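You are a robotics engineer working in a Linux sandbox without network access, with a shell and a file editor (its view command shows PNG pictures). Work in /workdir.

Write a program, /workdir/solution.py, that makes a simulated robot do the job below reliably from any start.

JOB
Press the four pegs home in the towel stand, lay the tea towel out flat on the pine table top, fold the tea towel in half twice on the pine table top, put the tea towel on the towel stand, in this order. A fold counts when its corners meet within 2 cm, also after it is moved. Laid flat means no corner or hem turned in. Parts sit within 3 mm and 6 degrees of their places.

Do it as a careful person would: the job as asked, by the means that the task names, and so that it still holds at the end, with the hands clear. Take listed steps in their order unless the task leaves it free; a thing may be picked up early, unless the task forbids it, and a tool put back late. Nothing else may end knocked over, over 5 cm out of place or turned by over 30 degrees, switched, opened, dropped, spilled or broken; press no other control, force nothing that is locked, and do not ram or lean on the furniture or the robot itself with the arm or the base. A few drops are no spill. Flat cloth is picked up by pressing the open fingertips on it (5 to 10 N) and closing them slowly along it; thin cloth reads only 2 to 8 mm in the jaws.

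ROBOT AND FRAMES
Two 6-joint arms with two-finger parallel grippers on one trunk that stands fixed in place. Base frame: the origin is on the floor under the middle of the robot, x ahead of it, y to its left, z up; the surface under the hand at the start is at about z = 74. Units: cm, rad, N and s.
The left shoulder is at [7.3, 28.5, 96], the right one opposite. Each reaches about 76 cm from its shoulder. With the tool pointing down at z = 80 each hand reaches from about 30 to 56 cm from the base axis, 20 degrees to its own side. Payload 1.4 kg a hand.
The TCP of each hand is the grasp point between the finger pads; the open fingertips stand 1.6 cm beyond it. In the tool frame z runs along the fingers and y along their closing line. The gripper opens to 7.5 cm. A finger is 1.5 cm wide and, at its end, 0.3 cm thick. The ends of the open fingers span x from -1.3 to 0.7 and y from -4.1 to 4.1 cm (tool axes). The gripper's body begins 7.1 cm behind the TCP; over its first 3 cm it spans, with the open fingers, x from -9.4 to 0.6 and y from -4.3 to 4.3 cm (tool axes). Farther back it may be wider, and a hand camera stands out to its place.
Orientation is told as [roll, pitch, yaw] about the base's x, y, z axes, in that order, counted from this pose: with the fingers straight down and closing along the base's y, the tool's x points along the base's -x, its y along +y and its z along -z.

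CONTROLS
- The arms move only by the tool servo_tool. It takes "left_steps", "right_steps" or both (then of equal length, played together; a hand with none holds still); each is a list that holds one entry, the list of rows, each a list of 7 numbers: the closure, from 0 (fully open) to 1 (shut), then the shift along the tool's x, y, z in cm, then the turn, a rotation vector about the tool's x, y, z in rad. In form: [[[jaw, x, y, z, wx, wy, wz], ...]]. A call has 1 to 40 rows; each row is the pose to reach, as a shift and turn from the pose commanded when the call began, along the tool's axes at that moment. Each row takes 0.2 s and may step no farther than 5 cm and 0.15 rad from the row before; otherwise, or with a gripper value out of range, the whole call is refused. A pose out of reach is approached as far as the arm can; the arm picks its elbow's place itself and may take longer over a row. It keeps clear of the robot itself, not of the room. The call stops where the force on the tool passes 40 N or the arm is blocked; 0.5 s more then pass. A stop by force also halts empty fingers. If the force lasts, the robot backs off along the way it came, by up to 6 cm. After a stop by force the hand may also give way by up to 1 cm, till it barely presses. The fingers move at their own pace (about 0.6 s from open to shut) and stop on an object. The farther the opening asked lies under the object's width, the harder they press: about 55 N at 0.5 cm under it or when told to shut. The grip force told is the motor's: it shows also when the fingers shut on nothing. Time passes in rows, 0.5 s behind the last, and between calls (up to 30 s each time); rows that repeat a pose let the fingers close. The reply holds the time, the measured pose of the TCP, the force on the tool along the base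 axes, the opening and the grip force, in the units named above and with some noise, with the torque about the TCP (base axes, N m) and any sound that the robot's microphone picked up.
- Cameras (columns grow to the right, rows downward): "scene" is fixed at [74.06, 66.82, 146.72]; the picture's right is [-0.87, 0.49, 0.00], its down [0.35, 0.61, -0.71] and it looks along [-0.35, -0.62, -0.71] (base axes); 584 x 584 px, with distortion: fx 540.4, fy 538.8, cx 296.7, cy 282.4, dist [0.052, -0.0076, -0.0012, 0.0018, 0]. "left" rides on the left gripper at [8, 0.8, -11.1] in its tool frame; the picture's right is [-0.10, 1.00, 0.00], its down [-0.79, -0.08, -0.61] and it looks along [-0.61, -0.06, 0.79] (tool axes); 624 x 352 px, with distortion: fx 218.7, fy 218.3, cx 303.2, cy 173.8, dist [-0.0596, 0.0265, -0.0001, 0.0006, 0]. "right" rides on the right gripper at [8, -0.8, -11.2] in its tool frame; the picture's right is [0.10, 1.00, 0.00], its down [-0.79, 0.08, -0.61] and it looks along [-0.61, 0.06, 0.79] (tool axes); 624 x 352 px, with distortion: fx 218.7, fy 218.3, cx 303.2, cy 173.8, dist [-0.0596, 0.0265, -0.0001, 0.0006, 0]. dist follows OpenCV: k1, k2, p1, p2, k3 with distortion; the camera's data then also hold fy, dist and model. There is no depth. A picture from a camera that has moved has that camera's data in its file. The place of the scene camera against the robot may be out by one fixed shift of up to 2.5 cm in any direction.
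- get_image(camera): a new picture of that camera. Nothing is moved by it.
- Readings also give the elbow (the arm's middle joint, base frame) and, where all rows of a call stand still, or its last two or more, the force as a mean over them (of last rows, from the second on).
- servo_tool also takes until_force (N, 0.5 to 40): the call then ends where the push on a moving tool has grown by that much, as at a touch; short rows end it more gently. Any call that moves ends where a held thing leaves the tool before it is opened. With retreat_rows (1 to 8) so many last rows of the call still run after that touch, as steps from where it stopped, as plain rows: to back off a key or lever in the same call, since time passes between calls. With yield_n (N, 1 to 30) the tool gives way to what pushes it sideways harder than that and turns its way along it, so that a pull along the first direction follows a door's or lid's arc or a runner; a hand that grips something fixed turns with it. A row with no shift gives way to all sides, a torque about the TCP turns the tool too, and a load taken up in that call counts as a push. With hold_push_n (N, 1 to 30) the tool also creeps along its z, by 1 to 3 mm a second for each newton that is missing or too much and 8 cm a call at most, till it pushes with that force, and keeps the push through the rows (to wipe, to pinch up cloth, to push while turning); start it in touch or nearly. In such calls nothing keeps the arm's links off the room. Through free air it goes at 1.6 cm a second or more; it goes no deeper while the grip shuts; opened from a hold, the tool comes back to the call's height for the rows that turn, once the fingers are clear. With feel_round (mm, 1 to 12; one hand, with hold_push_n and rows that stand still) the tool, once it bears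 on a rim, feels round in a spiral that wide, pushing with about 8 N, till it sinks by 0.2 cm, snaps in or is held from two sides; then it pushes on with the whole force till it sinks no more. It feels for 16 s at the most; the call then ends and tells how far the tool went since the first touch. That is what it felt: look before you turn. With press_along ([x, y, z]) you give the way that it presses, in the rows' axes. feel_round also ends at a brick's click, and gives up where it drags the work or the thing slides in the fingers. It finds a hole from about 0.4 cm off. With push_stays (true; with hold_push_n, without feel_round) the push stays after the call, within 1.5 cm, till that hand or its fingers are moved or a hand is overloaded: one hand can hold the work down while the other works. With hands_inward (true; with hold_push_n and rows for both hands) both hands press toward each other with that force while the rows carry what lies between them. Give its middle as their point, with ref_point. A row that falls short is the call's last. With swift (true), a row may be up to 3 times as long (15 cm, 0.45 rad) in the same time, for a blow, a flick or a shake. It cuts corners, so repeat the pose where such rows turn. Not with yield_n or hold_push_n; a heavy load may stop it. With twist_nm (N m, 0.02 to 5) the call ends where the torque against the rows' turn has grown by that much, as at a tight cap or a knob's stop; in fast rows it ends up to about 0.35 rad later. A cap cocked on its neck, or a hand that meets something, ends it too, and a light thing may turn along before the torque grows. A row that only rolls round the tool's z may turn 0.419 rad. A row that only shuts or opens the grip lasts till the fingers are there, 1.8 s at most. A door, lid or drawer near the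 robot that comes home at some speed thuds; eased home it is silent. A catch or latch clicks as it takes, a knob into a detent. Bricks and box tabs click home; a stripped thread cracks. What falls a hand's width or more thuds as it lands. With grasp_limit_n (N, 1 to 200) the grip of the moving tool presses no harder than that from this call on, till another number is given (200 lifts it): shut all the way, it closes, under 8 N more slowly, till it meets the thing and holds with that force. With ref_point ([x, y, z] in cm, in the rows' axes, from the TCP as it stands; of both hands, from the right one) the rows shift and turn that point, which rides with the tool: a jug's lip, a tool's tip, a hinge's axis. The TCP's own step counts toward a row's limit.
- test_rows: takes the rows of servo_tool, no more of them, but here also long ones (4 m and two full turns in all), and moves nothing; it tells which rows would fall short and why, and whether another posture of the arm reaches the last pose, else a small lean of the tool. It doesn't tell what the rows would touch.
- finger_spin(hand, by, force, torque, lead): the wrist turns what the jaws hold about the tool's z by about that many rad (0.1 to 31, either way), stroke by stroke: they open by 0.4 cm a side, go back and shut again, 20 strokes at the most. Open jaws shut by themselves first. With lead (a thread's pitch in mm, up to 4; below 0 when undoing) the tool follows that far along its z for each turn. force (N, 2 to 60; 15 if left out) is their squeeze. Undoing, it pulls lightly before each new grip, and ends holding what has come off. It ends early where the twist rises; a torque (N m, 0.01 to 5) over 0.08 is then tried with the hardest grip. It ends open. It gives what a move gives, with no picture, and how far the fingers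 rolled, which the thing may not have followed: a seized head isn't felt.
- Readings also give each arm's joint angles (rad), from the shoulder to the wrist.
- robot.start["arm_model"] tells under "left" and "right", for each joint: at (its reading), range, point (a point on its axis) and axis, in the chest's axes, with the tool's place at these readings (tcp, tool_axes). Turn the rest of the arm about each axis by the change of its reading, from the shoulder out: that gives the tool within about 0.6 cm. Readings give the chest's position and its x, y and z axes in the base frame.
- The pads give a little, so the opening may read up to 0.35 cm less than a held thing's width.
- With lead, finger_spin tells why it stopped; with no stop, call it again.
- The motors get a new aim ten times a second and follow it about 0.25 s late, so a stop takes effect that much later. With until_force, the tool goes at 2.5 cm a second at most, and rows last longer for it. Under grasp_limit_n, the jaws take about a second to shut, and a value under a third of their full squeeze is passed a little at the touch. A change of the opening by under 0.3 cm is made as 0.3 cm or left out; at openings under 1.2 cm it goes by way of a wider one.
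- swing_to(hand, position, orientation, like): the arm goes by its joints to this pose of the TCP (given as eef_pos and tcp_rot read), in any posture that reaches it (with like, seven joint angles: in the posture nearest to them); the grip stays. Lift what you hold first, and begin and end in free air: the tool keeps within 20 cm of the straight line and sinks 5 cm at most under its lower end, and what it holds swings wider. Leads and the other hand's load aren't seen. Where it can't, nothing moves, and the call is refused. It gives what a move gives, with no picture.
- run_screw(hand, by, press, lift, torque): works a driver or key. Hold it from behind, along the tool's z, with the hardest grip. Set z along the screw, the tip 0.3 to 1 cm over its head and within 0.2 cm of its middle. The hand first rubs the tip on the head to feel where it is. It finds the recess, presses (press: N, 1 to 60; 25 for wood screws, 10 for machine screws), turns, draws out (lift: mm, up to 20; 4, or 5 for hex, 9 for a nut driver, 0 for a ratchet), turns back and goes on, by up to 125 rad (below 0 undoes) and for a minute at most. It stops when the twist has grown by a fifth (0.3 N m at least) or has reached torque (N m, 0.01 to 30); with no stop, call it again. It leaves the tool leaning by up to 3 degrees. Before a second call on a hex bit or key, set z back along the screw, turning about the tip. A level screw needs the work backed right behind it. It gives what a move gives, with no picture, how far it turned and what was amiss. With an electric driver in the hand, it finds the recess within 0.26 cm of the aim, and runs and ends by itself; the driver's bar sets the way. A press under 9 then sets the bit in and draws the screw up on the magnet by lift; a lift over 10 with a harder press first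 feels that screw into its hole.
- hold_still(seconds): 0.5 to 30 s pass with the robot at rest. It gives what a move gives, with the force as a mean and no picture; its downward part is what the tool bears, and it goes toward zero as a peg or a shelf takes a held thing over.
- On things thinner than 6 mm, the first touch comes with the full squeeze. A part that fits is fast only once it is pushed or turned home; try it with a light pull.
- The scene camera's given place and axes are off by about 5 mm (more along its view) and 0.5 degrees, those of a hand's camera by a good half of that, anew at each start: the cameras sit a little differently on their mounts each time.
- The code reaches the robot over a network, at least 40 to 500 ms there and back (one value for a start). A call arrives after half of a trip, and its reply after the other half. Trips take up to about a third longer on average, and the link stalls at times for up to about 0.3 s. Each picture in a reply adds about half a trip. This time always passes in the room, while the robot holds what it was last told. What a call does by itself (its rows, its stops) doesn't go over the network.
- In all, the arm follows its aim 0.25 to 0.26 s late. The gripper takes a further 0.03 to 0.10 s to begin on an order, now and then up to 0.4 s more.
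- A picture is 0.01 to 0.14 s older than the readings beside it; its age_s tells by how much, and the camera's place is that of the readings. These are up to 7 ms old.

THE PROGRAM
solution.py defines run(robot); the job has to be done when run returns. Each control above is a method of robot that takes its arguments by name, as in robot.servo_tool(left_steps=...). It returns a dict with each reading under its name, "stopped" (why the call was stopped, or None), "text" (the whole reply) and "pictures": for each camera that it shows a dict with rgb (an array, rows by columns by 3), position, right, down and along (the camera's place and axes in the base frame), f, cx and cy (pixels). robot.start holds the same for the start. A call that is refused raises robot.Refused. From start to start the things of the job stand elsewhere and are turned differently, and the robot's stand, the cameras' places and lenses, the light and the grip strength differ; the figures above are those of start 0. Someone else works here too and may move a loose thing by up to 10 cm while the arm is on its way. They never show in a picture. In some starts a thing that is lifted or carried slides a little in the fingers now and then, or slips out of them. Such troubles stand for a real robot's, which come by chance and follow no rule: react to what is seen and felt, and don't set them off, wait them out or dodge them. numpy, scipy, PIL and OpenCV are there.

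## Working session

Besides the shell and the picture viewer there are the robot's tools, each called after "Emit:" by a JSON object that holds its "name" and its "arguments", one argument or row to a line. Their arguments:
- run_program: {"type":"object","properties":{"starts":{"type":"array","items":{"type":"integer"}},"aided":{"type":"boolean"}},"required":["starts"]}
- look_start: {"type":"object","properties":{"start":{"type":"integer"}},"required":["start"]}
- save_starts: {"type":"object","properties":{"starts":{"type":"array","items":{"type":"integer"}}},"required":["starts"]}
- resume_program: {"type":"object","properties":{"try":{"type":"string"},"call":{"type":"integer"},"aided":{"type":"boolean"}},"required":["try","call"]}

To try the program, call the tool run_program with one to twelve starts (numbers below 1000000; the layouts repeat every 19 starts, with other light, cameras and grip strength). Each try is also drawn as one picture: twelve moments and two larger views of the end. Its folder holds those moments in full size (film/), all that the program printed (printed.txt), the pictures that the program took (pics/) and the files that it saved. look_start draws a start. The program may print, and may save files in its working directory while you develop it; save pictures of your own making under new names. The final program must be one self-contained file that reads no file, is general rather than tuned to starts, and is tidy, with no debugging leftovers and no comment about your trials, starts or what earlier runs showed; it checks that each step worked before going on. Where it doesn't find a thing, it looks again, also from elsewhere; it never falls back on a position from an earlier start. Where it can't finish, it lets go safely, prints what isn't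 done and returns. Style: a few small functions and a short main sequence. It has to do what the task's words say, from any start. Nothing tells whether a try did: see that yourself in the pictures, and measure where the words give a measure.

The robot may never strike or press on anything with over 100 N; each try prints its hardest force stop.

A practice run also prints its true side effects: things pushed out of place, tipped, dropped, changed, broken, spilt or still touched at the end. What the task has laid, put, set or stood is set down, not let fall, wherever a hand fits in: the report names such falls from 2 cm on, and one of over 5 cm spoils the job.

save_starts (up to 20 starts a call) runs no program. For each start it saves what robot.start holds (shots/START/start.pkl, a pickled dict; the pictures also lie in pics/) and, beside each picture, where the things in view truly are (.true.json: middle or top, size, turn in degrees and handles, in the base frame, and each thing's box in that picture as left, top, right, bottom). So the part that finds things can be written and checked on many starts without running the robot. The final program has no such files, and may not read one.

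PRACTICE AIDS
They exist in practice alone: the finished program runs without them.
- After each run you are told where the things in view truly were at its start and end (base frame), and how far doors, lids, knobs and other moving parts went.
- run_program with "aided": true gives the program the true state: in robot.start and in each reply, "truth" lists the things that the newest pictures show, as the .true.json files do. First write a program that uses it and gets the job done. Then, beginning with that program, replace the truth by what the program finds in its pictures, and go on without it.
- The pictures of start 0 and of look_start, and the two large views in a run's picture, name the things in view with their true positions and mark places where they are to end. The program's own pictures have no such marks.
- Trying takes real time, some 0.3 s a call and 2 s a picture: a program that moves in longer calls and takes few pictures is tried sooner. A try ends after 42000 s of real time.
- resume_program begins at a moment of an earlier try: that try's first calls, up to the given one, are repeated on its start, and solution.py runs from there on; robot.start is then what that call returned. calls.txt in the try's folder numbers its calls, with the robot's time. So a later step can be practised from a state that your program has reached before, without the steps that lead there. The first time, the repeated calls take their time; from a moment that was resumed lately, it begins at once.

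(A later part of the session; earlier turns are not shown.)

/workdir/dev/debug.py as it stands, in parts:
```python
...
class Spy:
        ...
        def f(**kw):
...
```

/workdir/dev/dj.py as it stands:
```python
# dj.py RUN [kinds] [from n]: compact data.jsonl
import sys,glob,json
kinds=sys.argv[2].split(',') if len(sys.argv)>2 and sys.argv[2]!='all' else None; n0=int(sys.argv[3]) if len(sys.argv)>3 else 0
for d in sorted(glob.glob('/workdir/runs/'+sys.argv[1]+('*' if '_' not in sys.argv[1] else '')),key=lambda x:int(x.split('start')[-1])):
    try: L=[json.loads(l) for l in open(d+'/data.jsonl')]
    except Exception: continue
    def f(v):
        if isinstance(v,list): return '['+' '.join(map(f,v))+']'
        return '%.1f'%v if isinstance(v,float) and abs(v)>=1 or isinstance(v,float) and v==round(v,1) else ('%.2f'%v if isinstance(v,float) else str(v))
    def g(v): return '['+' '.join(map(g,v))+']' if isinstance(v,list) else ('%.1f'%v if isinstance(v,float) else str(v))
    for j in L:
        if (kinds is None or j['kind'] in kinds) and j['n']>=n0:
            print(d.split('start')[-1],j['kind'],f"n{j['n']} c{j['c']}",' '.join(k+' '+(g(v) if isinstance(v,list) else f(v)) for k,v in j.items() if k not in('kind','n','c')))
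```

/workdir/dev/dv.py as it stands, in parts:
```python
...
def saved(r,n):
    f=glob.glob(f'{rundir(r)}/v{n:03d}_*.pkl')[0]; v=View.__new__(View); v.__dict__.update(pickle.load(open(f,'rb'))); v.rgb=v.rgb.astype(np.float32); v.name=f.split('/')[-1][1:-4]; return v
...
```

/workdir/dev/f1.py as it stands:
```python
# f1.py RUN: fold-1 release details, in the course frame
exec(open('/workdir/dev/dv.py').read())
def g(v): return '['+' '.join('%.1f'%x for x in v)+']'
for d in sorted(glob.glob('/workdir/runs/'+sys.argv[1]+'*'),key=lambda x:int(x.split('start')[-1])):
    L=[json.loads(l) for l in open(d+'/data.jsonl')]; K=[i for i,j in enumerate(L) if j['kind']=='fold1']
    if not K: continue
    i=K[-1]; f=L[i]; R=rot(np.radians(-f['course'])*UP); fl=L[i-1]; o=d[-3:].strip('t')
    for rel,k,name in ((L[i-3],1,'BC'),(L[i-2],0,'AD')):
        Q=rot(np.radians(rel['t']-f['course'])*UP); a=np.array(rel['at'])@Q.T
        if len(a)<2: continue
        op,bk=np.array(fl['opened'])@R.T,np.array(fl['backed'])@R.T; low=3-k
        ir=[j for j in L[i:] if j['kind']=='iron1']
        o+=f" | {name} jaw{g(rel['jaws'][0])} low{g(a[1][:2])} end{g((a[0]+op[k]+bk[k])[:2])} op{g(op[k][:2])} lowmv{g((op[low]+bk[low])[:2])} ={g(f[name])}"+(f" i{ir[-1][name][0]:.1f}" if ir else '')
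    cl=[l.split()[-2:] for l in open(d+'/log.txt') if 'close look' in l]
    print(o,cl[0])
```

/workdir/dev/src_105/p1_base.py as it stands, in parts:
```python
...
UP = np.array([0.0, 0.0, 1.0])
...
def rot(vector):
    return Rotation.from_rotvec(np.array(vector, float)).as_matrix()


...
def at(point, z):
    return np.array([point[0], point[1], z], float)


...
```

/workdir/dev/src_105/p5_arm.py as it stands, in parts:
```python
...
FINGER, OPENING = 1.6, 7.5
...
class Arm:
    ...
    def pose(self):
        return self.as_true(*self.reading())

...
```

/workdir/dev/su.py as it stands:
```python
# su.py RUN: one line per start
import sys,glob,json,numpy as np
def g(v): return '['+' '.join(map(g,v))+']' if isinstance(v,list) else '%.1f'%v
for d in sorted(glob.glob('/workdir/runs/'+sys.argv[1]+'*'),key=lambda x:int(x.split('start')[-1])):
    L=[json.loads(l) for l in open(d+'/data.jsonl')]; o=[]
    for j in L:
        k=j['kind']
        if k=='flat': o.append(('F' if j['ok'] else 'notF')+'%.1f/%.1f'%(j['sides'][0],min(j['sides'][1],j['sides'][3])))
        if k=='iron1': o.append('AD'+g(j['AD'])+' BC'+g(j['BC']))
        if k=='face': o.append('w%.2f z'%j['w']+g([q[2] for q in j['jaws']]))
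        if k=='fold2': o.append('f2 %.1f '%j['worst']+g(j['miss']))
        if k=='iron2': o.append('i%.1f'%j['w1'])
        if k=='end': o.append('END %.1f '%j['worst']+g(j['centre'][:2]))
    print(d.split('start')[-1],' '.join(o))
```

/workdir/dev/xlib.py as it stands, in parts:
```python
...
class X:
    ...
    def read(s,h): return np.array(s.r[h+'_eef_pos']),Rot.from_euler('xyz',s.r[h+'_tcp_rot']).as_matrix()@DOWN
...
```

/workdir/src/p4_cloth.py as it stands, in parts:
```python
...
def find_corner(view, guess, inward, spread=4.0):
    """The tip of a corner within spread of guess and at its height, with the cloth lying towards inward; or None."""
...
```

Emit:
{"name": "run_program", "arguments": {
  "starts": [107,108,109,129,111,112,113,114,115,116,117,118],
  "aided": true
}}

```text
start 107: the program ran to its end; ended at 786 s after 616 calls; force stops 0; side effects: none; picture: runs/107_start107/film.png
truly, at the start (base frame, cm): towel stand middle [51.6, 34.6, 74.8], turned -71.0 degrees; pine peg middle [36.3, -24.1, 77.4], turned -87.0 degrees; pine peg middle [36.5, -29.3, 77.4], turned -87.0 degrees; pine peg middle [36.7, -34.5, 77.4], turned -87.0 degrees; pine peg middle [37.0, -39.7, 77.4], turned -87.0 degrees; tea towel middle [58.4, -30.1, 75.2], its own corners [[44.1, -16.2, 74.1], [46.0, -40.5, 74.1], [71.2, -42.8, 74.1], [70.9, -19.5, 74.1]], 48% lying open; pine table top top [69.5, 40.0, 74.0], turned -90.0 degrees; towel stand top [51.6, 34.6, 75.7], turned -71.0 degrees; peg tray middle [36.6, -31.9, 74.6], turned -87.0 degrees
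truly, at the end (base frame, cm): towel stand middle [51.4, 34.6, 74.8], turned -71.0 degrees; pine peg middle [35.8, 42.1, 77.5], turned 3.0 degrees; pine peg middle [58.9, 50.1, 77.5], turned 17.0 degrees; pine peg middle [66.9, 27.1, 77.5], turned 6.0 degrees; pine peg middle [43.8, 19.1, 77.5], turned -6.0 degrees; tea towel middle [51.1, 35.9, 76.4], its own corners [[39.7, 30.9, 76.1], [39.9, 31.6, 75.8], [39.8, 31.6, 76.0], [39.8, 32.6, 76.1]], 27% lying open; pine table top top [69.5, 40.0, 74.0], turned -90.0 degrees; towel stand top [51.4, 34.6, 75.7], turned -71.0 degrees; peg tray middle [36.6, -31.9, 74.6], turned -87.0 degrees
real s 3452

start 108: the program ran to its end; ended at 1063 s after 627 calls; force stops 0; side effects: none; picture: runs/107_start108/film.png
truly, at the start (base frame, cm): towel stand middle [51.1, 26.8, 74.8], turned -111.0 degrees; pine peg middle [37.1, -19.8, 77.4], turned -92.0 degrees; pine peg middle [36.9, -25.0, 77.4], turned -92.0 degrees; pine peg middle [36.7, -30.2, 77.4], turned -92.0 degrees; pine peg middle [36.5, -35.4, 77.4], turned -92.0 degrees; tea towel middle [58.4, -30.1, 75.2], its own corners [[44.1, -16.2, 74.1], [46.0, -40.5, 74.1], [71.2, -42.8, 74.1], [70.9, -19.5, 74.1]], 48% lying open; pine table top top [69.5, 40.0, 74.0], turned -90.0 degrees; towel stand top [51.1, 26.8, 75.7], turned -111.0 degrees; peg tray middle [36.8, -27.6, 74.6], turned -92.0 degrees
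truly, at the end (base frame, cm): towel stand middle [51.1, 26.8, 74.8], turned -111.0 degrees; pine peg middle [35.3, 19.8, 77.5], turned -44.0 degrees; pine peg middle [44.1, 42.6, 77.5], turned -2.0 degrees; pine peg middle [66.9, 33.9, 77.5], turned -7.0 degrees; pine peg middle [58.1, 11.1, 77.5], turned -18.0 degrees; tea towel middle [51.7, 28.2, 76.6], its own corners [[39.4, 28.6, 76.8], [41.7, 29.0, 75.8], [39.9, 29.5, 76.0], [40.2, 29.4, 76.3]], 26% lying open; pine table top top [69.5, 40.0, 74.0], turned -90.0 degrees; towel stand top [51.1, 26.8, 75.7], turned -111.0 degrees; peg tray middle [36.8, -27.6, 74.6], turned -92.0 degrees
real s 4523

start 109: the program ran to its end; ended at 764 s after 604 calls; force stops 0; side effects: none; picture: runs/107_start109/film.png
truly, at the start (base frame, cm): towel stand middle [52.2, 27.8, 74.8], turned -106.0 degrees; pine peg middle [36.8, -23.6, 77.4], turned -91.0 degrees; pine peg middle [36.7, -28.8, 77.4], turned -91.0 degrees; pine peg middle [36.6, -34.0, 77.4], turned -91.0 degrees; pine peg middle [36.5, -39.2, 77.4], turned -91.0 degrees; tea towel middle [58.4, -30.1, 75.2], its own corners [[44.1, -16.2, 74.1], [46.0, -40.5, 74.1], [71.2, -42.8, 74.1], [70.9, -19.5, 74.1]], 48% lying open; pine table top top [69.5, 40.0, 74.0], turned -90.0 degrees; towel stand top [52.2, 27.8, 75.7], turned -106.0 degrees; peg tray middle [36.6, -31.4, 74.6], turned -91.0 degrees
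truly, at the end (base frame, cm): towel stand middle [52.0, 27.8, 74.8], turned -106.0 degrees; pine peg middle [67.0, 36.2, 77.5], turned -13.0 degrees; pine peg middle [43.5, 42.8, 77.5], turned 4.0 degrees; pine peg middle [60.4, 12.7, 77.5], turned -19.0 degrees; pine peg middle [36.8, 19.5, 77.5], turned -11.0 degrees; tea towel middle [52.3, 28.1, 76.7], its own corners [[40.5, 29.8, 76.1], [40.7, 29.6, 75.8], [40.7, 29.1, 76.0], [41.5, 31.8, 75.8]], 24% lying open; pine table top top [69.5, 40.0, 74.0], turned -90.0 degrees; towel stand top [52.0, 27.8, 75.7], turned -106.0 degrees; peg tray middle [36.6, -31.4, 74.6], turned -91.0 degrees
real s 3317

start 129: the program ran to its end; ended at 880 s after 623 calls; force stops 0; side effects: none; picture: runs/107_start129/film.png
truly, at the start (base frame, cm): towel stand middle [51.7, 41.1, 74.8], turned -104.0 degrees; pine peg middle [36.8, -19.1, 77.4], turned -89.0 degrees; pine peg middle [36.9, -24.3, 77.4], turned -89.0 degrees; pine peg middle [36.9, -29.5, 77.4], turned -89.0 degrees; pine peg middle [37.0, -34.7, 77.4], turned -89.0 degrees; tea towel middle [58.4, -30.1, 75.2], its own corners [[44.1, -16.2, 74.1], [46.0, -40.5, 74.1], [71.2, -42.8, 74.1], [70.9, -19.5, 74.1]], 48% lying open; pine table top top [69.5, 40.0, 74.0], turned -90.0 degrees; towel stand top [51.7, 41.1, 75.7], turned -104.0 degrees; peg tray middle [36.9, -26.9, 74.6], turned -89.0 degrees
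truly, at the end (base frame, cm): towel stand middle [51.7, 41.1, 74.8], turned -104.0 degrees; pine peg middle [60.6, 26.3, 77.5], turned -30.0 degrees; pine peg middle [66.5, 50.0, 77.5], turned 1.0 degrees; pine peg middle [42.9, 55.9, 77.5], turned 22.0 degrees; pine peg middle [36.9, 32.2, 77.5], turned 11.0 degrees; tea towel middle [52.1, 40.8, 76.7], its own corners [[39.3, 39.5, 76.7], [42.9, 42.0, 75.8], [40.9, 43.4, 75.9], [41.2, 43.2, 76.3]], 26% lying open; pine table top top [69.5, 40.0, 74.0], turned -90.0 degrees; towel stand top [51.7, 41.1, 75.7], turned -104.0 degrees; peg tray middle [36.9, -26.9, 74.6], turned -89.0 degrees
real s 3830

start 111: the program ran to its end; ended at 894 s after 603 calls; force stops 0; side effects: none; picture: runs/107_start111/film.png
truly, at the start (base frame, cm): towel stand middle [49.5, 39.2, 74.8], turned -81.0 degrees; pine peg middle [36.6, -23.7, 77.4], turned -91.0 degrees; pine peg middle [36.5, -28.9, 77.4], turned -91.0 degrees; pine peg middle [36.4, -34.1, 77.4], turned -91.0 degrees; pine peg middle [36.3, -39.3, 77.4], turned -91.0 degrees; tea towel middle [58.4, -30.1, 75.2], its own corners [[44.1, -16.2, 74.1], [46.0, -40.5, 74.1], [71.2, -42.8, 74.1], [70.9, -19.5, 74.1]], 48% lying open; pine table top top [69.5, 40.0, 74.0], turned -90.0 degrees; towel stand top [49.5, 39.2, 75.7], turned -81.0 degrees; peg tray middle [36.4, -31.5, 74.6], turned -91.0 degrees
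truly, at the end (base frame, cm): towel stand middle [49.4, 39.2, 74.8], turned -81.0 degrees; pine peg middle [59.6, 53.1, 77.5], turned 8.0 degrees; pine peg middle [35.4, 49.3, 77.5], turned 19.0 degrees; pine peg middle [63.4, 29.0, 77.5], turned 13.0 degrees; pine peg middle [39.3, 25.2, 77.5], turned 3.0 degrees; tea towel middle [48.6, 40.0, 76.5], its own corners [[37.7, 36.8, 76.6], [39.0, 37.7, 75.8], [37.5, 37.7, 76.4], [38.1, 38.5, 76.4]], 23% lying open; pine table top top [69.5, 40.0, 74.0], turned -90.0 degrees; towel stand top [49.4, 39.2, 75.7], turned -81.0 degrees; peg tray middle [36.4, -31.6, 74.6], turned -91.0 degrees
real s 3843

start 112: the program ran to its end; ended at 798 s after 617 calls; force stops 0; side effects: none; picture: runs/107_start112/film.png
truly, at the start (base frame, cm): towel stand middle [49.2, 34.2, 74.8], turned -74.0 degrees; pine peg middle [37.0, -23.4, 77.4], turned -89.0 degrees; pine peg middle [37.1, -28.6, 77.4], turned -89.0 degrees; pine peg middle [37.1, -33.8, 77.4], turned -89.0 degrees; pine peg middle [37.2, -39.0, 77.4], turned -89.0 degrees; tea towel middle [58.4, -30.1, 75.2], its own corners [[44.1, -16.2, 74.1], [46.0, -40.5, 74.1], [71.2, -42.8, 74.1], [70.9, -19.5, 74.1]], 48% lying open; pine table top top [69.5, 40.0, 74.0], turned -90.0 degrees; towel stand top [49.2, 34.2, 75.7], turned -74.0 degrees; peg tray middle [37.1, -31.2, 74.6], turned -89.0 degrees
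truly, at the end (base frame, cm): towel stand middle [49.0, 34.3, 74.8], turned -75.0 degrees; pine peg middle [64.0, 25.7, 77.5], turned -22.0 degrees; pine peg middle [57.5, 49.3, 77.5], turned 8.0 degrees; pine peg middle [34.0, 42.9, 77.5], turned 28.0 degrees; pine peg middle [40.3, 19.4, 77.6], turned -7.0 degrees; tea towel middle [49.9, 35.4, 76.3], its own corners [[38.5, 31.0, 76.3], [39.1, 32.5, 75.8], [38.1, 31.0, 75.8], [37.9, 31.2, 76.0]], 27% lying open; pine table top top [69.5, 40.0, 74.0], turned -90.0 degrees; towel stand top [49.0, 34.3, 75.7], turned -75.0 degrees; peg tray middle [37.1, -31.2, 74.6], turned -89.0 degrees
real s 3512

start 113: the program ran to its end; ended at 884 s after 618 calls; force stops 0; side effects: none; picture: runs/107_start113/film.png
truly, at the start (base frame, cm): towel stand middle [51.1, 36.0, 74.8], turned -68.0 degrees; pine peg middle [37.5, -20.9, 77.4], turned -89.0 degrees; pine peg middle [37.6, -26.1, 77.4], turned -89.0 degrees; pine peg middle [37.7, -31.3, 77.4], turned -89.0 degrees; pine peg middle [37.8, -36.5, 77.4], turned -89.0 degrees; tea towel middle [58.4, -30.1, 75.2], its own corners [[44.1, -16.2, 74.1], [46.0, -40.5, 74.1], [71.2, -42.8, 74.1], [70.9, -19.5, 74.1]], 48% lying open; pine table top top [69.5, 40.0, 74.0], turned -90.0 degrees; towel stand top [51.1, 36.0, 75.7], turned -68.0 degrees; peg tray middle [37.7, -28.7, 74.6], turned -89.0 degrees
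truly, at the end (base frame, cm): towel stand middle [50.8, 35.9, 74.8], turned -68.0 degrees; pine peg middle [34.9, 42.7, 77.5], turned 2.0 degrees; pine peg middle [57.5, 51.9, 77.5], turned 9.0 degrees; pine peg middle [66.7, 29.2, 77.5], turned -5.0 degrees; pine peg middle [44.1, 20.0, 77.5], turned -8.0 degrees; tea towel middle [51.9, 37.4, 76.3], its own corners [[41.2, 31.5, 76.3], [40.6, 31.9, 75.8], [40.6, 31.7, 75.9], [41.1, 33.0, 76.2]], 27% lying open; pine table top top [69.5, 40.0, 74.0], turned -90.0 degrees; towel stand top [50.8, 35.9, 75.7], turned -68.0 degrees; peg tray middle [37.7, -28.7, 74.6], turned -89.0 degrees
real s 3803

start 114: the program ran to its end; ended at 418 s after 315 calls; force stops 0; side effects: tea towel is still touched; picture: runs/107_start114/film.png
truly, at the start (base frame, cm): towel stand middle [47.8, 27.0, 74.8], turned -93.0 degrees; pine peg middle [35.9, -19.9, 77.4], turned -88.0 degrees; pine peg middle [36.2, -25.0, 77.4], turned -88.0 degrees; pine peg middle [36.4, -30.2, 77.4], turned -88.0 degrees; pine peg middle [36.6, -35.4, 77.4], turned -88.0 degrees; tea towel middle [58.4, -30.1, 75.2], its own corners [[44.1, -16.2, 74.1], [46.0, -40.5, 74.1], [71.2, -42.8, 74.1], [70.9, -19.5, 74.1]], 48% lying open; pine table top top [69.5, 40.0, 74.0], turned -90.0 degrees; towel stand top [47.8, 27.0, 75.7], turned -93.0 degrees; peg tray middle [36.3, -27.6, 74.6], turned -88.0 degrees
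truly, at the end (base frame, cm): towel stand middle [47.8, 27.1, 74.8], turned -94.0 degrees; pine peg middle [59.2, 14.1, 77.5], turned -39.0 degrees; pine peg middle [60.7, 38.5, 77.6], turned -6.0 degrees; pine peg middle [36.3, 40.0, 77.5], turned 13.0 degrees; pine peg middle [34.8, 15.6, 77.5], turned -19.0 degrees; tea towel middle [57.6, -28.5, 75.8], its own corners [[43.8, -14.1, 74.1], [48.2, -23.5, 84.5], [72.0, -43.1, 74.1], [70.9, -19.5, 74.1]], 47% lying open; pine table top top [69.5, 40.0, 74.0], turned -90.0 degrees; towel stand top [47.8, 27.1, 75.7], turned -94.0 degrees; peg tray middle [36.3, -27.6, 74.6], turned -88.0 degrees
<run_path>.Trouble: a corner of the towel is not to be seen
real s 1130

start 115: the program ran to its end; ended at 896 s after 750 calls; force stops 0; side effects: none; picture: runs/107_start115/film.png
truly, at the start (base frame, cm): towel stand middle [51.6, 34.0, 74.8], turned -111.0 degrees; pine peg middle [37.6, -23.8, 77.4], turned -94.0 degrees; pine peg middle [37.2, -29.0, 77.4], turned -94.0 degrees; pine peg middle [36.9, -34.2, 77.4], turned -94.0 degrees; pine peg middle [36.5, -39.4, 77.4], turned -94.0 degrees; tea towel middle [58.4, -30.1, 75.2], its own corners [[44.1, -16.2, 74.1], [46.0, -40.5, 74.1], [71.2, -42.8, 74.1], [70.9, -19.5, 74.1]], 48% lying open; pine table top top [69.5, 40.0, 74.0], turned -90.0 degrees; towel stand top [51.6, 34.0, 75.7], turned -111.0 degrees; peg tray middle [37.1, -31.6, 74.6], turned -94.0 degrees
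truly, at the end (base frame, cm): towel stand middle [51.1, 33.9, 74.8], turned -111.0 degrees; pine peg middle [44.0, 49.6, 77.6], turned 6.0 degrees; pine peg middle [66.9, 41.0, 77.5], turned -5.0 degrees; pine peg middle [35.4, 26.7, 77.5], turned -11.0 degrees; pine peg middle [58.2, 18.1, 77.5], turned -6.0 degrees; tea towel middle [31.4, 5.4, 71.3], its own corners [[29.2, 4.8, 55.7], [30.0, 5.2, 56.9], [28.1, 20.7, 71.9], [43.7, 6.3, 75.0]], 21% lying open; pine table top top [69.5, 40.0, 74.0], turned -90.0 degrees; towel stand top [51.1, 33.9, 75.7], turned -111.0 degrees; peg tray middle [37.0, -31.6, 74.6], turned -94.0 degrees
<run_path>.Trouble: the towel's layers could not all be gripped
real s 4011

start 116: the program ran to its end; ended at 865 s after 616 calls; force stops 0; side effects: none; picture: runs/107_start116/film.png
truly, at the start (base frame, cm): towel stand middle [49.7, 41.4, 74.8], turned -82.0 degrees; pine peg middle [37.3, -19.6, 77.4], turned -95.0 degrees; pine peg middle [36.9, -24.8, 77.4], turned -95.0 degrees; pine peg middle [36.5, -30.0, 77.4], turned -95.0 degrees; pine peg middle [36.0, -35.2, 77.4], turned -95.0 degrees; tea towel middle [58.4, -30.1, 75.2], its own corners [[44.1, -16.2, 74.1], [46.0, -40.5, 74.1], [71.2, -42.8, 74.1], [70.9, -19.5, 74.1]], 48% lying open; pine table top top [69.5, 40.0, 74.0], turned -90.0 degrees; towel stand top [49.7, 41.4, 75.7], turned -82.0 degrees; peg tray middle [36.7, -27.4, 74.6], turned -95.0 degrees
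truly, at the end (base frame, cm): towel stand middle [49.5, 41.4, 74.8], turned -82.0 degrees; pine peg middle [35.7, 51.8, 77.5], turned 7.0 degrees; pine peg middle [59.9, 55.1, 77.5], turned 5.0 degrees; pine peg middle [63.3, 30.9, 77.5], turned -12.0 degrees; pine peg middle [39.1, 27.6, 77.5], turned -4.0 degrees; tea towel middle [49.8, 42.1, 76.6], its own corners [[38.9, 39.5, 76.6], [40.5, 40.5, 75.8], [38.7, 40.7, 75.9], [39.2, 41.1, 76.5]], 22% lying open; pine table top top [69.5, 40.0, 74.0], turned -90.0 degrees; towel stand top [49.5, 41.4, 75.7], turned -82.0 degrees; peg tray middle [36.7, -27.4, 74.6], turned -94.0 degrees
real s 3869

start 117: the program ran to its end; ended at 877 s after 611 calls; force stops 0; side effects: none; picture: runs/107_start117/film.png
truly, at the start (base frame, cm): towel stand middle [51.1, 34.1, 74.8], turned -65.0 degrees; pine peg middle [35.9, -23.4, 77.4], turned -89.0 degrees; pine peg middle [36.0, -28.6, 77.4], turned -89.0 degrees; pine peg middle [36.1, -33.8, 77.4], turned -89.0 degrees; pine peg middle [36.2, -39.0, 77.4], turned -89.0 degrees; tea towel middle [58.4, -30.1, 75.2], its own corners [[44.1, -16.2, 74.1], [46.0, -40.5, 74.1], [71.2, -42.8, 74.1], [70.9, -19.5, 74.1]], 48% lying open; pine table top top [69.5, 40.0, 74.0], turned -90.0 degrees; towel stand top [51.1, 34.1, 75.7], turned -65.0 degrees; peg tray middle [36.0, -31.2, 74.6], turned -89.0 degrees
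truly, at the end (base frame, cm): towel stand middle [50.8, 34.1, 74.8], turned -66.0 degrees; pine peg middle [56.9, 50.2, 77.5], turned 4.0 degrees; pine peg middle [34.7, 40.1, 77.5], turned 8.0 degrees; pine peg middle [67.1, 28.0, 77.5], turned 4.0 degrees; pine peg middle [44.8, 17.9, 77.5], turned -2.0 degrees; tea towel middle [51.2, 36.1, 76.6], its own corners [[41.3, 30.1, 76.4], [41.1, 30.6, 75.8], [41.2, 30.5, 76.0], [41.3, 32.0, 76.1]], 23% lying open; pine table top top [69.5, 40.0, 74.0], turned -90.0 degrees; towel stand top [50.8, 34.1, 75.7], turned -66.0 degrees; peg tray middle [36.0, -31.2, 74.6], turned -89.0 degrees
real s 3871

start 118: the program ran to its end; ended at 411 s after 273 calls; force stops 0; side effects: tea towel is still touched; picture: runs/107_start118/film.png
truly, at the start (base frame, cm): towel stand middle [52.1, 24.2, 74.8], turned -116.0 degrees; pine peg middle [36.4, -20.9, 77.4], turned -86.0 degrees; pine peg middle [36.8, -26.1, 77.4], turned -86.0 degrees; pine peg middle [37.2, -31.3, 77.4], turned -86.0 degrees; pine peg middle [37.5, -36.5, 77.4], turned -86.0 degrees; tea towel middle [58.4, -30.1, 75.2], its own corners [[44.1, -16.2, 74.1], [46.0, -40.5, 74.1], [71.2, -42.8, 74.1], [70.9, -19.5, 74.1]], 48% lying open; pine table top top [69.5, 40.0, 74.0], turned -90.0 degrees; towel stand top [52.1, 24.2, 75.7], turned -116.0 degrees; peg tray middle [37.0, -28.7, 74.6], turned -86.0 degrees
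truly, at the end (base frame, cm): towel stand middle [52.0, 24.1, 74.8], turned -116.0 degrees; pine peg middle [68.2, 29.8, 77.5], turned -20.0 degrees; pine peg middle [46.3, 40.4, 77.5], turned 0.0 degrees; pine peg middle [35.7, 18.4, 77.5], turned -19.0 degrees; pine peg middle [57.7, 7.8, 77.5], turned -15.0 degrees; tea towel middle [58.5, -30.6, 75.2], its own corners [[43.3, -17.2, 74.5], [47.6, -44.3, 74.1], [71.2, -42.8, 74.1], [70.9, -19.5, 74.1]], 50% lying open; pine table top top [69.5, 40.0, 74.0], turned -90.0 degrees; towel stand top [52.0, 24.1, 75.7], turned -116.0 degrees; peg tray middle [37.0, -28.7, 74.6], turned -86.0 degrees
<run_path>.Trouble: left hand out of reach, approached as far as the arm can: row 1 (row 1: the arm is stretched; short by 2.2 cm and 0.017 rad)
real s 841
```

```bash
cd /workdir; python3 dev/su.py 107; grep -E "RETRY|Trouble:" runs/107*/log.txt | cut -c9-150
```

```text
107 w0.20 z[-2.4] w0.17 z[-1.4] F32.8/39.2 w0.14 z[-2.0] w0.18 z[-1.8] AD[-1.2 -0.5 0.2] BC[0.6 -0.2 1.3] w0.24 z[-2.1 -1.3] f2 1.9 [[0.4 -1.1 0.1] [-0.1 -0.1 -0.1] [0.1 0.1 0.1] [-0.1 0.8 0.2]] i1.9 w0.42 z[-3.7 -1.3 -2.6 -2.8] i1.7 END 1.7 [-0.3 1.2]
108 w0.19 z[-2.3] w0.19 z[-1.6] F33.6/39.3 w0.17 z[-1.9] w0.17 z[-1.8] AD[-0.2 -0.3 0.6] BC[0.5 0.1 0.4] w0.27 z[-2.4 -1.9] f2 1.1 [[0.5 -0.2 0.8] [0.1 -0.2 -0.1] [-0.1 0.2 0.1] [0.4 0.8 0.2]] i1.0 w0.42 z[-3.6 -0.7 -2.9 -2.8] i2.5 END 2.5 [0.4 1.2]
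109 w0.16 z[-2.1] w0.16 z[-1.4] F33.7/39.3 w0.18 z[-1.4] w0.20 z[-1.5] AD[-1.3 -1.0 0.1] BC[0.4 -0.6 0.6] w0.23 z[-2.5 -2.3] f2 2.4 [[-0.4 0.2 0.3] [-0.2 0.1 -0.1] [0.2 -0.1 0.1] [-1.4 1.7 -0.2]] i2.4 w0.41 z[-3.1 -1.9 -2.2 -2.8] i2.8 END 2.8 [0.1 0.2]
111 w0.16 z[-1.4] w0.20 z[-1.3] F33.7/39.1 w0.16 z[-1.5] w0.18 z[-1.8] AD[-0.8 -0.4 0.7] BC[-0.2 0.2 0.3] w0.25 z[-2.5 -1.8] f2 1.6 [[0.3 -0.3 0.9] [0.1 -0.1 -0.1] [-0.1 0.1 0.1] [0.0 1.2 0.4]] i1.6 w0.41 z[-3.5 -1.6 -3.0 -2.6] i1.8 END 1.8 [-1.2 0.6]
112 w0.17 z[-2.4] w0.17 z[-1.3] F33.2/39.4 w0.09 z[-0.5] w0.17 z[-1.5] AD[0.4 -0.1 0.2] BC[1.5 0.8 0.8] w0.23 z[-1.9 -1.5] f2 1.8 [[0.1 -0.3 0.5] [0.3 0.9 0.0] [-0.3 -0.9 0.0] [0.1 -0.5 0.3]] i1.9 w0.38 z[-2.8 -0.7 -2.2 -2.8] i1.8 END 1.8 [1.0 0.8]
113 w0.15 z[-2.3] w0.19 z[-1.2] F33.7/39.5 w0.19 z[-1.8] w0.19 z[-1.5] AD[-0.6 -0.5 0.3] BC[0.5 -0.0 0.7] w0.27 z[-1.9 -1.7] f2 1.6 [[0.7 0.0 0.4] [-0.1 -0.0 -0.1] [0.1 0.0 0.1] [0.1 1.5 0.3]] i1.7 w0.42 z[-2.1 -1.8 -2.2 -1.5] i1.5 END 1.5 [1.0 1.3]
114 w0.15 z[-2.2]
115 w0.15 z[-1.8] w0.19 z[-1.1] F33.6/39.5 w0.19 z[-1.9] w0.19 z[-1.6] AD[-1.2 -0.2 0.7] BC[-0.1 -0.1 0.2] w0.19 z[-2.3 -1.2] w0.23 z[-0.3 2.7] f2 32.8 [[5.0 -11.1 0.1] [2.3 -10.4 0.0] [-2.3 10.4 0.0] [19.2 17.6 0.5]] i32.7 w0.32 z[-1.6 -0.2] w0.00 z[] w0.00 z[]
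116 w0.17 z[-1.9] w0.17 z[-1.2] F33.2/39.5 w0.18 z[-1.7] w0.18 z[-1.8] AD[-0.4 -0.3 0.2] BC[0.3 0.1 0.5] w0.25 z[-2.3 -1.7] f2 1.1 [[0.5 -0.5 0.5] [0.1 -0.2 -0.1] [-0.1 0.2 0.1] [0.1 0.6 0.3]] i1.1 w0.41 z[-3.2 -0.6 -2.6 -2.7] i2.0 END 2.0 [-0.0 0.7]
117 w0.17 z[-2.0] w0.20 z[-1.7] F33.4/39.3 w0.17 z[-1.7] w0.20 z[-1.8] AD[-0.7 -0.6 0.4] BC[0.8 -0.3 1.1] w0.25 z[-2.7 -2.3] f2 1.7 [[0.2 -0.4 0.8] [-0.1 -0.0 -0.1] [0.1 0.0 0.1] [-0.2 1.2 0.2]] i1.6 w0.40 z[-2.5 -1.7 -1.9 -1.9] i1.9 END 1.9 [0.1 1.5]
118 
129 w0.16 z[-1.4] w0.16 z[-1.1] F33.5/39.7 w0.16 z[-1.5] w0.19 z[-1.8] AD[-0.7 -0.7 0.4] BC[1.1 0.1 0.7] w0.24 z[-2.2 -1.7] f2 1.9 [[0.5 -1.0 0.2] [0.4 -0.6 -0.1] [-0.4 0.6 0.1] [0.1 0.8 0.4]] i3.5 w0.27 z[-2.8 -1.5 -1.3 -1.2] w0.41 z[-2.2 -0.5 -3.0 -3.0] i4.5 END 4.5 [0.3 -0.2]
_start114/log.txt:<run_path>.Trouble: a corner of the towel is not to be seen
_start115/log.txt: 623.6 c506 p127 RETRY scoop 0.19
_start115/log.txt: 771.2 c626 p157 RETRY scoop 0.32
_start115/log.txt: 831.9 c688 p172 RETRY scoop 0.0
_start115/log.txt: 891.8 c748 p187 RETRY scoop 0.0
_start115/log.txt:<run_path>.Trouble: the towel's layers could not all be gripped
_start118/log.txt:<run_path>.Trouble: left hand out of reach, approached as far as the arm can: row 1 (row 1: the arm is stretched; short by 2
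_start129/log.txt: 796.9 c568 p143 RETRY scoop 0.27
```

```bash
cd /workdir; python3 dev/dj.py 107_start114 corner,slide | cut -c1-170; python3 dev/dj.py 107_start118 corner,slide | cut -c1-170; grep -A0 -E "calibration|!!" runs/107_start118/log.txt runs/107_start114/log.txt | grep -v snap | cut -c1-260 | head; python3 dev/dj.py 107_start107 slide | head -4 | cut -c1-170; python3 dev/f1.py 107 | cut -c1-215;  python3 dev/f2.py 107 | cut -c1-230
```

```text
114 corner n66 c250 which A inward -52 found [44.3 -16.0] true [[0.0 -0.3 0.1]]
114 corner n67 c253 which B inward 38 found [46.4 -40.5] true [[-0.3 0.2 0.1]]
114 slide n69 c264 asked [[0.7 -0.1] [1.6 -4.1]] went [[0.5 0.0 0.3] [1.6 -4.1 0.0] [0.0 0.0 0.0] [0.0 0.0 0.0]] tray [36.3 -27.6]
114 corner n70 c268 which B inward 38 found [48.2 -45.1] true [[-0.2 0.3 0.1]]
114 slide n72 c273 asked [[-0.0 -2.0]] went [[0.0 0.0 0.0] [0.3 -2.0 0.0] [0.2 0.0 0.0] [0.0 0.0 0.0]] tray [36.3 -27.6]
114 corner n73 c277 which B inward 50 found [48.5 -47.3] true [[-0.1 0.3 -0.2]]
114 slide n77 c297 asked [[-3.6 12.7]] went [[0.0 0.8 -0.4] [0.6 12.6 1.6] [0.0 0.0 0.0] [0.0 0.0 0.0]] tray [36.3 -27.6]
114 slide n79 c302 asked [[-11.0 0.0]] went [[-0.4 1.8 0.0] [-1.8 8.9 1.1] [0.6 -0.3 0.0] [0.0 0.0 0.0]] tray [36.3 -27.6]
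114 corner n80 c306 which K inward -35 found None true [[17.2 -1.1 0.1]]
114 corner n81 c309 which K inward -35 found None true [[17.2 -1.1 0.1]]
114 corner n82 c312 which K inward -35 found None true [[17.2 -1.1 0.1]]
114 corner n83 c315 which K inward -35 found None true [[17.2 -1.1 0.1]]
118 corner n67 c256 which A inward -52 found [44.1 -16.0] true [[0.1 -0.1 0.1]]
118 corner n68 c259 which B inward 38 found [46.3 -40.4] true [[-0.3 0.1 0.1]]
runs/107_start118/log.txt:  28.5 c18 p6 calibration [52.43, 24.58, -26.24] [[0.12, -0.0, -0.01], [1.43, -1.26, -2.88], [-0.56, -1.54, -1.97]] [0.17, 0.81, -0.36] 8.15 [4, 4, 4, 3, 4] [52.1, 24.2, 74.8]
--
--
--
--
--
runs/107_start118/log.txt: 408.0 c270 p69   !! left hand out of reach, approached as far as the arm can row 1 (row 1: the arm is stretched; short by 0.6 cm and 0.0 rad)
runs/107_start118/log.txt: 409.0 c271 p69   !! left hand out of reach, approached as far as the arm can row 1 (row 1: the arm is stretched; short by 1.8 cm and 0.035 rad)
runs/107_start118/log.txt: 410.1 c272 p69   !! left hand out of reach, approached as far as the arm can row 1 (row 1: the arm is stretched; short by 1.6 cm and 0.017 rad)
runs/107_start118/log.txt: 411.1 c273 p69   !! left hand out of reach, approached as far as the arm can row 1 (row 1: the arm is stretched; short by 2.2 cm and 0.017 rad)
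107 slide n69 c274 asked [[1.4 0.9] [2.1 -4.1]] went [[1.9 1.2 0.0] [2.2 -3.9 0.0] [0.0 0.0 0.0] [0.0 0.0 0.0]] tray [36.6 -31.9]
107 slide n72 c288 asked [[-0.0 -2.1]] went [[0.0 0.0 0.0] [-0.2 -2.0 -0.2] [0.2 0.0 0.0] [0.0 0.0 0.0]] tray [36.6 -31.9]
107 slide n77 c311 asked [[-4.1 14.0]] went [[-4.4 13.9 0.0] [0.7 13.9 1.6] [0.0 0.0 0.0] [2.5 -0.1 0.0]] tray [36.6 -31.9]
107 slide n79 c318 asked [[-11.0 0.0]] went [[-11.4 -0.4 0.0] [-2.0 9.1 1.1] [-2.7 4.5 0.0] [-3.4 10.9 0.0]] tray [36.6 -31.9]
107 | BC jaw[-0.4 0.3 -2.0] low[-3.6 -0.7] end[-3.0 -0.9] op[-0.8 -0.7] lowmv[0.0 0.0] =[0.6 -0.2 1.4] i0.6 | AD jaw[0.4 0.3 -1.6] low[-1.8 1.6] end[-2.7 1.1] op[-1.5 -0.2] lowmv[0.0 0.0] =[-0.9 -0.5 0.2] i-1.2 ['-1
108 | BC jaw[0.2 0.1 -2.0] low[-2.3 -0.8] end[-1.8 -0.7] op[0.1 -0.6] lowmv[0.0 0.0] =[0.4 0.1 0.3] i0.5 | AD jaw[0.5 -0.0 -1.7] low[-2.2 2.0] end[-2.2 1.6] op[-0.8 0.1] lowmv[0.1 0.0] =[-0.1 -0.4 0.6] i-0.2 ['0.1',
109 | BC jaw[-0.1 0.3 -1.5] low[-3.4 -0.2] end[-3.1 -0.9] op[0.8 -0.4] lowmv[-0.0 0.1] =[0.3 -0.7 0.6] i0.4 | AD jaw[0.3 0.3 -1.2] low[-1.9 1.8] end[-2.8 0.8] op[-1.8 -0.5] lowmv[-0.2 0.1] =[-0.7 -1.1 0.2] i-1.3 ['-
111 | BC jaw[0.2 0.1 -1.7] low[-1.6 -0.6] end[-1.8 -0.5] op[-0.7 -0.9] lowmv[0.0 0.0] =[-0.2 0.2 0.3] i-0.2 | AD jaw[-0.0 0.5 -1.5] low[-2.9 1.0] end[-3.5 0.6] op[-2.3 -0.7] lowmv[0.0 0.0] =[-0.6 -0.4 0.7] i-0.8 ['0
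112 | BC jaw[0.0 0.0 -0.5] low[-1.7 -1.3] end[-0.3 -0.6] op[0.0 -0.7] lowmv[0.0 0.0] =[1.4 0.6 0.9] i1.5 | AD jaw[-0.1 0.1 -1.4] low[-3.0 1.2] end[-2.3 0.9] op[-1.1 -0.0] lowmv[0.0 -0.1] =[0.7 -0.2 0.2] i0.4 ['-0.63
113 | BC jaw[0.6 -0.1 -2.1] low[-2.8 -0.8] end[-2.2 -0.9] op[-0.0 -0.9] lowmv[0.0 0.0] =[0.6 -0.1 0.7] i0.5 | AD jaw[0.3 0.3 -1.2] low[-2.3 1.3] end[-2.3 0.9] op[-1.5 -0.2] lowmv[0.0 0.0] =[0.0 -0.4 0.2] i-0.6 ['-0.
115 | BC jaw[-0.5 0.3 -2.2] low[-1.3 -1.4] end[-1.3 -1.6] op[0.3 -0.7] lowmv[0.0 0.0] =[-0.1 -0.1 0.2] i-0.1 | AD jaw[0.6 0.5 -1.5] low[-2.6 1.3] end[-3.1 1.1] op[-2.1 -0.7] lowmv[0.1 0.0] =[-0.6 -0.2 1.2] i-1.2 ['-
116 | BC jaw[0.2 0.3 -2.0] low[-2.0 -0.7] end[-1.7 -0.7] op[-0.5 -1.1] lowmv[0.0 0.0] =[0.3 0.0 0.5] i0.3 | AD jaw[0.8 -0.1 -1.7] low[-1.9 2.3] end[-2.0 1.9] op[-1.1 0.1] lowmv[0.0 0.0] =[-0.1 -0.3 0.2] i-0.4 ['0.0'
117 | BC jaw[0.6 0.4 -1.9] low[-2.3 -0.2] end[-1.5 -0.5] op[0.1 -1.1] lowmv[0.0 0.0] =[0.7 -0.3 1.0] i0.8 | AD jaw[0.5 0.2 -1.6] low[-2.7 2.0] end[-3.0 1.1] op[-1.7 -0.3] lowmv[0.0 0.0] =[-0.3 -0.8 0.6] i-0.7 ['0.28
129 | AD jaw[0.3 0.3 -1.6] low[-1.6 2.0] end[-2.2 1.3] op[-1.3 -0.0] lowmv[0.0 -0.1] =[-0.7 -0.5 0.4] i-0.7 ['-3.34', '-0.02']
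107 AD0[0.5 -1.2] slide[-3.2 -0.0][-0.1 -0.1] at[-2.0 -0.5 0.0][-1.9 0.9 -0.8] jaws[0.2 0.4 -2.1][-1.2 0.5 -1.3] rel[0.3 0.3 -2.0][-1.1 0.4 -1.2] op[-0.5 -0.9][-0.8 -0.4] bk[-0.5 -0.4][-0.7 -0.5] A-D [0.6 -1.8]
108 AD0[0.3 -0.2] slide[-2.0 -0.0][-0.1 -0.0] at[-2.4 -1.3 0.4][-2.3 -0.8 -0.7] jaws[1.2 0.3 -2.4][0.5 0.4 -1.9] rel[1.2 0.2 -2.4][0.6 0.3 -1.9] op[-0.7 -0.1][-0.8 0.2] bk[-0.7 -0.3][-0.7 -0.3] A-D [0.1 -1.0]
109 AD0[1.0 -1.3] slide[-4.3 -0.0][-0.2 -0.2] at[-2.4 -0.9 -0.3][-2.8 0.8 -1.2] jaws[0.2 0.4 -2.5][-1.4 0.5 -2.3] rel[0.4 0.3 -2.5][-1.3 0.4 -2.2] op[-0.9 -0.6][-1.0 -0.6] bk[-0.8 -0.2][-1.1 -0.4] A-D [1.0 -1.5]
111 AD0[0.4 -0.8] slide[-3.0 -0.0][-0.2 -0.0] at[-2.3 -0.9 0.6][-2.3 0.3 -0.3] jaws[0.5 0.2 -2.5][-0.8 0.3 -1.8] rel[0.5 0.2 -2.4][-0.8 0.2 -1.8] op[-0.6 -0.5][-0.7 -0.2] bk[-0.7 -0.3][-0.9 -0.5] A-D [0.3 -1.5]
112 AD0[0.1 0.4] slide[-2.7 -0.0][-0.0 0.1] at[-1.7 -0.4 0.2][-1.8 -0.9 0.0] jaws[-0.2 0.1 -1.9][0.3 0.1 -1.5] rel[-0.0 -0.2 -1.8][0.5 -0.1 -1.4] op[-0.8 -0.4][-0.9 -0.2] bk[-0.5 -0.3][-0.7 -0.3] A-D [0.0 0.2]
113 AD0[0.5 -0.6] slide[-2.4 -0.0][0.0 0.0] at[-1.8 -1.0 0.4][-2.1 -0.2 -0.2] jaws[0.8 -0.1 -1.9][-0.2 0.1 -1.7] rel[0.7 -0.1 -1.9][-0.2 0.1 -1.7] op[-0.7 -0.1][-0.9 0.4] bk[-0.6 -0.2][-0.8 -0.3] A-D [0.6 -1.5]
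115 AD0[0.2 -1.2] slide[-2.2 -0.0][-0.3 -0.0] at[-2.7 -0.8 -0.3][-2.3 0.5 -0.8] jaws[0.6 0.3 -2.3][-0.8 0.4 -1.2] slide[-1.1 -0.0][-0.1 -0.1] at[-2.8 -1.0 -2.1][-2.6 0.5 -2.3] jaws[1.3 0.4 -0.3][-0.9 6.1 2.7] op[-0.4 -0.1][1.0 -0.
116 AD0[0.3 -0.4] slide[-2.4 -0.0][0.0 0.0] at[-2.0 -1.3 -0.2][-2.0 -0.7 -0.6] jaws[1.0 0.2 -2.3][0.2 0.4 -1.7] rel[1.1 0.1 -2.4][0.3 0.2 -1.8] op[-0.5 -0.6][-0.6 -0.3] bk[-0.6 -0.3][-0.8 -0.4] A-D [0.4 -1.0]
117 AD0[0.6 -0.7] slide[-3.5 -0.0][0.0 0.0] at[-2.3 -1.4 0.5][-2.7 -0.0 -0.4] jaws[0.9 0.1 -2.7][-0.8 0.3 -2.3] rel[1.0 0.1 -2.7][-0.8 0.2 -2.2] op[-0.6 -0.3][-0.7 -0.4] bk[-0.9 -0.2][-1.1 -0.4] A-D [0.4 -1.6]
129 AD0[0.7 -0.7] slide[-4.3 -0.0][0.0 -0.1] at[-2.0 -0.4 0.2][-2.3 0.6 -0.8] jaws[-0.3 0.3 -2.2][-0.8 0.4 -1.7] rel[-0.2 0.2 -2.1][-0.7 0.3 -1.7] op[-0.8 -0.2][-0.8 0.1] bk[-0.2 -1.1][-0.7 -0.2] A-D [0.5 -1.7]
```

```bash
cd /workdir; cat > dev/f3.py <<'EOF'
# f3.py RUNS: would a close look at D / C help?
exec(open('/workdir/dev/dv.py').read())
rows={0:[],1:[]}
for d in sorted(sum([glob.glob('/workdir/runs/'+r+'*') for r in sys.argv[1].split(',')],[]),key=lambda x:int(x.split('start')[-1])):
    L=[json.loads(l) for l in open(d+'/data.jsonl')]; K=[i for i,j in enumerate(L) if j['kind']=='fold1']; r=d.split('/')[-1]
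    if not K or r[-2:] in('89','92','98'): continue
    i=K[0]; f=L[i]; R=rot(np.radians(-f['course'])*UP); F=[k for k in range(i) if L[k]['kind']=='face'][-2:]
    face=[j for j in L[i:] if j['kind']=='face']
    for k,rel,fk,diag in ((1,L[i-3],F[0],45),(0,L[i-2],F[1],-45)):
        v=saved(r,rel['n']); c=np.array([t for t in v.truth if t['name']=='tea towel'][0]['own_corners']); tip=v.pose[0]+FINGER*v.pose[1][:,2]
        s=find_corner(v,at(c[3-k],74),f['course']+diag,3.5); seen=np.full(2,np.nan) if s is None else (R@(s-tip))[:2]
        cj=[x for x in L[:fk] if x['kind']=='corner'][-1]; inward=60 if k else 0; Q=rot(np.radians(cj['inward']-inward)*UP)
        est=np.array(L[fk+1]['r'])-(np.array(L[fk]['at'][0])-Q@np.array(cj['true'][0]))[:2]
        ir=[j for j in L[i:] if j['kind']=='iron1'][0]
        rows[k].append([int(r.split('start')[-1]),*(R@(c[3-k]-tip))[:2],*seen,*est,rel['jaws'][0][0],-rel['jaws'][0][2],*ir['BC' if k else 'AD'][:2]])
for k in (0,1):
    A=np.array(rows[k]); print('BC' if k else 'AD','start low seen est jaws result'); ok=~np.isnan(A[:,3]); print(len(A),ok.sum())
    if len(sys.argv)>2: print(A.round(1))
    A=A[ok]; print('seen-true',(A[:,3:5]-A[:,1:3]).mean(0),(A[:,3:5]-A[:,1:3]).std(0),'depth err',(A[:,8]-A[:,5]).mean().round(2),(A[:,8]-A[:,5]).std().round(2))
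    for ax in (0,1):
        y=A[:,9+ax]; o=f'ax{ax} sd {y.std():.2f}'
        for name,base,cols in (('seen',3,[5,6]),('seen only',3,[]),('true',1,[7,8])):
            X=np.c_[np.ones(len(A)),A[:,cols]]; t=y+A[:,base+ax]; w=np.linalg.lstsq(X,t,rcond=None)[0]; o+=f' | {name} {w.round(2)} res {(t-X@w).std():.2f}'
        print(o)
EOF
python3 dev/f3.py 106,107 1
```

```text
AD start low seen est jaws result
19 12
[[ 95.   -1.6   1.8  -2.7   1.3   1.1  -0.2   0.8   0.7   0.2  -0.3]
 [ 96.   -2.4   2.1  -3.3   2.    1.5  -0.4   1.2   1.2   0.2  -0.4]
 [ 97.   -2.9   1.7   nan   nan   1.1  -0.5   0.4   1.3  -0.5  -0.2]
 [ 99.   -2.9   1.5   nan   nan   1.3  -0.2   0.1   1.4   0.4  -0.3]
 [100.   -2.3   1.8   nan   nan   1.1  -0.4   0.7   1.3   0.   -0.1]
 [101.   -2.8   1.4   nan   nan   1.6  -0.2  -0.    1.7  -0.2  -0.4]
 [103.   -2.6   2.3  -3.    1.9   1.7  -0.5   0.9   1.6   0.1  -0.3]
 [104.   -1.9   1.8  -3.1   1.6   1.6  -0.3   1.1   1.   -0.2  -0.2]
 [106.   -2.    1.6  -2.5   1.5   1.7  -0.4   0.    1.2  -0.    0.1]
 [107.   -1.8   1.6   nan   nan   1.6  -0.4   0.4   1.6  -1.2  -0.5]
 [108.   -2.2   2.   -2.5   1.5   1.5  -0.4   0.5   1.7  -0.2  -0.3]
 [109.   -1.8   1.8  -2.5   1.7   1.8  -0.5   0.3   1.2  -1.3  -1. ]
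 [111.   -2.9   1.    nan   nan   1.5  -0.3  -0.    1.5  -0.8  -0.4]
 [112.   -3.    1.2   nan   nan   1.3  -0.2  -0.2   1.4   0.4  -0.1]
 [113.   -2.4   1.3  -2.6   1.4   1.6  -0.3   0.3   1.2  -0.6  -0.5]
 [115.   -2.6   1.3  -3.    1.4   1.5  -0.5   0.6   1.5  -1.2  -0.2]
 [116.   -1.9   2.3  -2.1   1.6   1.7  -0.4   0.8   1.7  -0.4  -0.3]
 [117.   -2.7   2.   -3.1   1.8   1.9  -0.4   0.5   1.6  -0.6  -0.6]
 [129.   -1.6   2.   -1.7   1.8   1.5  -0.5   0.3   1.6  -0.7  -0.7]]
seen-true [-0.53 -0.24] [0.34 0.23] depth err -0.23 0.26
ax0 sd 0.49 | seen [-0.89 -1.45 -0.31] res 0.49 | seen only [-3.07] res 0.55 | true [-1.35  0.31 -1.02] res 0.53
ax1 sd 0.27 | seen [ 0.99  0.07 -0.31] res 0.27 | seen only [1.22] res 0.27 | true [0.59 0.64 0.35] res 0.32
BC start low seen est jaws result
19 19
[[ 95.   -1.5  -0.8  -1.6  -0.7   1.    0.    0.1   1.1   2.1   0.1]
 [ 96.   -1.7  -0.6  -2.1  -0.7   1.1   0.2  -0.1   0.8   2.8  -0. ]
 [ 97.   -1.8  -0.7  -1.3  -1.1   1.4   0.2   0.4   1.9   0.    0. ]
 [ 99.   -1.4  -1.3  -1.3  -0.8   1.3   0.1   0.1   1.8  -0.2   0.2]
 [100.   -2.1  -1.   -2.2  -0.8   1.3  -0.1   0.2   1.6   1.8   0.3]
 [101.   -1.6  -0.6  -1.5  -0.7   1.2  -0.    0.3   1.5   0.2   0.2]
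 [103.   -2.9  -0.3  -2.5  -0.6   1.1   0.    0.4   1.4   2.5   0.1]
 [104.   -1.4  -0.3  -1.6  -0.6   1.2  -0.1   0.    0.9   1.6   0.2]
 [106.   -1.6  -0.9  -1.9  -0.5   1.2   0.    0.2   1.6   1.1   0.3]
 [107.   -3.6  -0.7  -3.6  -0.4   1.6   0.1  -0.4   2.    0.6  -0.2]
 [108.   -2.3  -0.8  -1.8  -0.8   1.7   0.1   0.2   2.    0.5   0.1]
 [109.   -3.4  -0.2  -3.8  -0.    1.3   0.1  -0.    1.5   0.4  -0.6]
 [111.   -1.6  -0.6  -1.3  -1.    1.5   0.    0.2   1.7  -0.2   0.2]
 [112.   -1.7  -1.3  -1.5  -0.8   1.5   0.1   0.    0.5   1.5   0.8]
 [113.   -2.8  -0.8  -2.4  -0.7   1.5   0.1   0.6   2.1   0.5  -0. ]
 [115.   -1.3  -1.4  -1.9  -1.2   1.8   0.3  -0.5   2.2  -0.1  -0.1]
 [116.   -2.   -0.7  -1.7  -1.    1.7   0.1   0.2   2.    0.3   0.1]
 [117.   -2.3  -0.2  -1.8  -1.    1.7   0.1   0.6   1.9   0.8  -0.3]
 [129.   -5.8   0.2  -6.1   0.1   1.3   0.1  -0.    1.6   1.1   0.1]]
seen-true [ 0.05 -0.02] [0.32 0.34] depth err 0.2 0.36
ax0 sd 0.88 | seen [ 1.01 -1.52 -2.67] res 1.25 | seen only [-1.29] res 1.35 | true [ 1.39  0.7  -1.78] res 1.08
ax1 sd 0.27 | seen [ 0.36 -0.66 -1.03] res 0.31 | seen only [-0.63] res 0.38 | true [-0.03  0.56 -0.42] res 0.29
```

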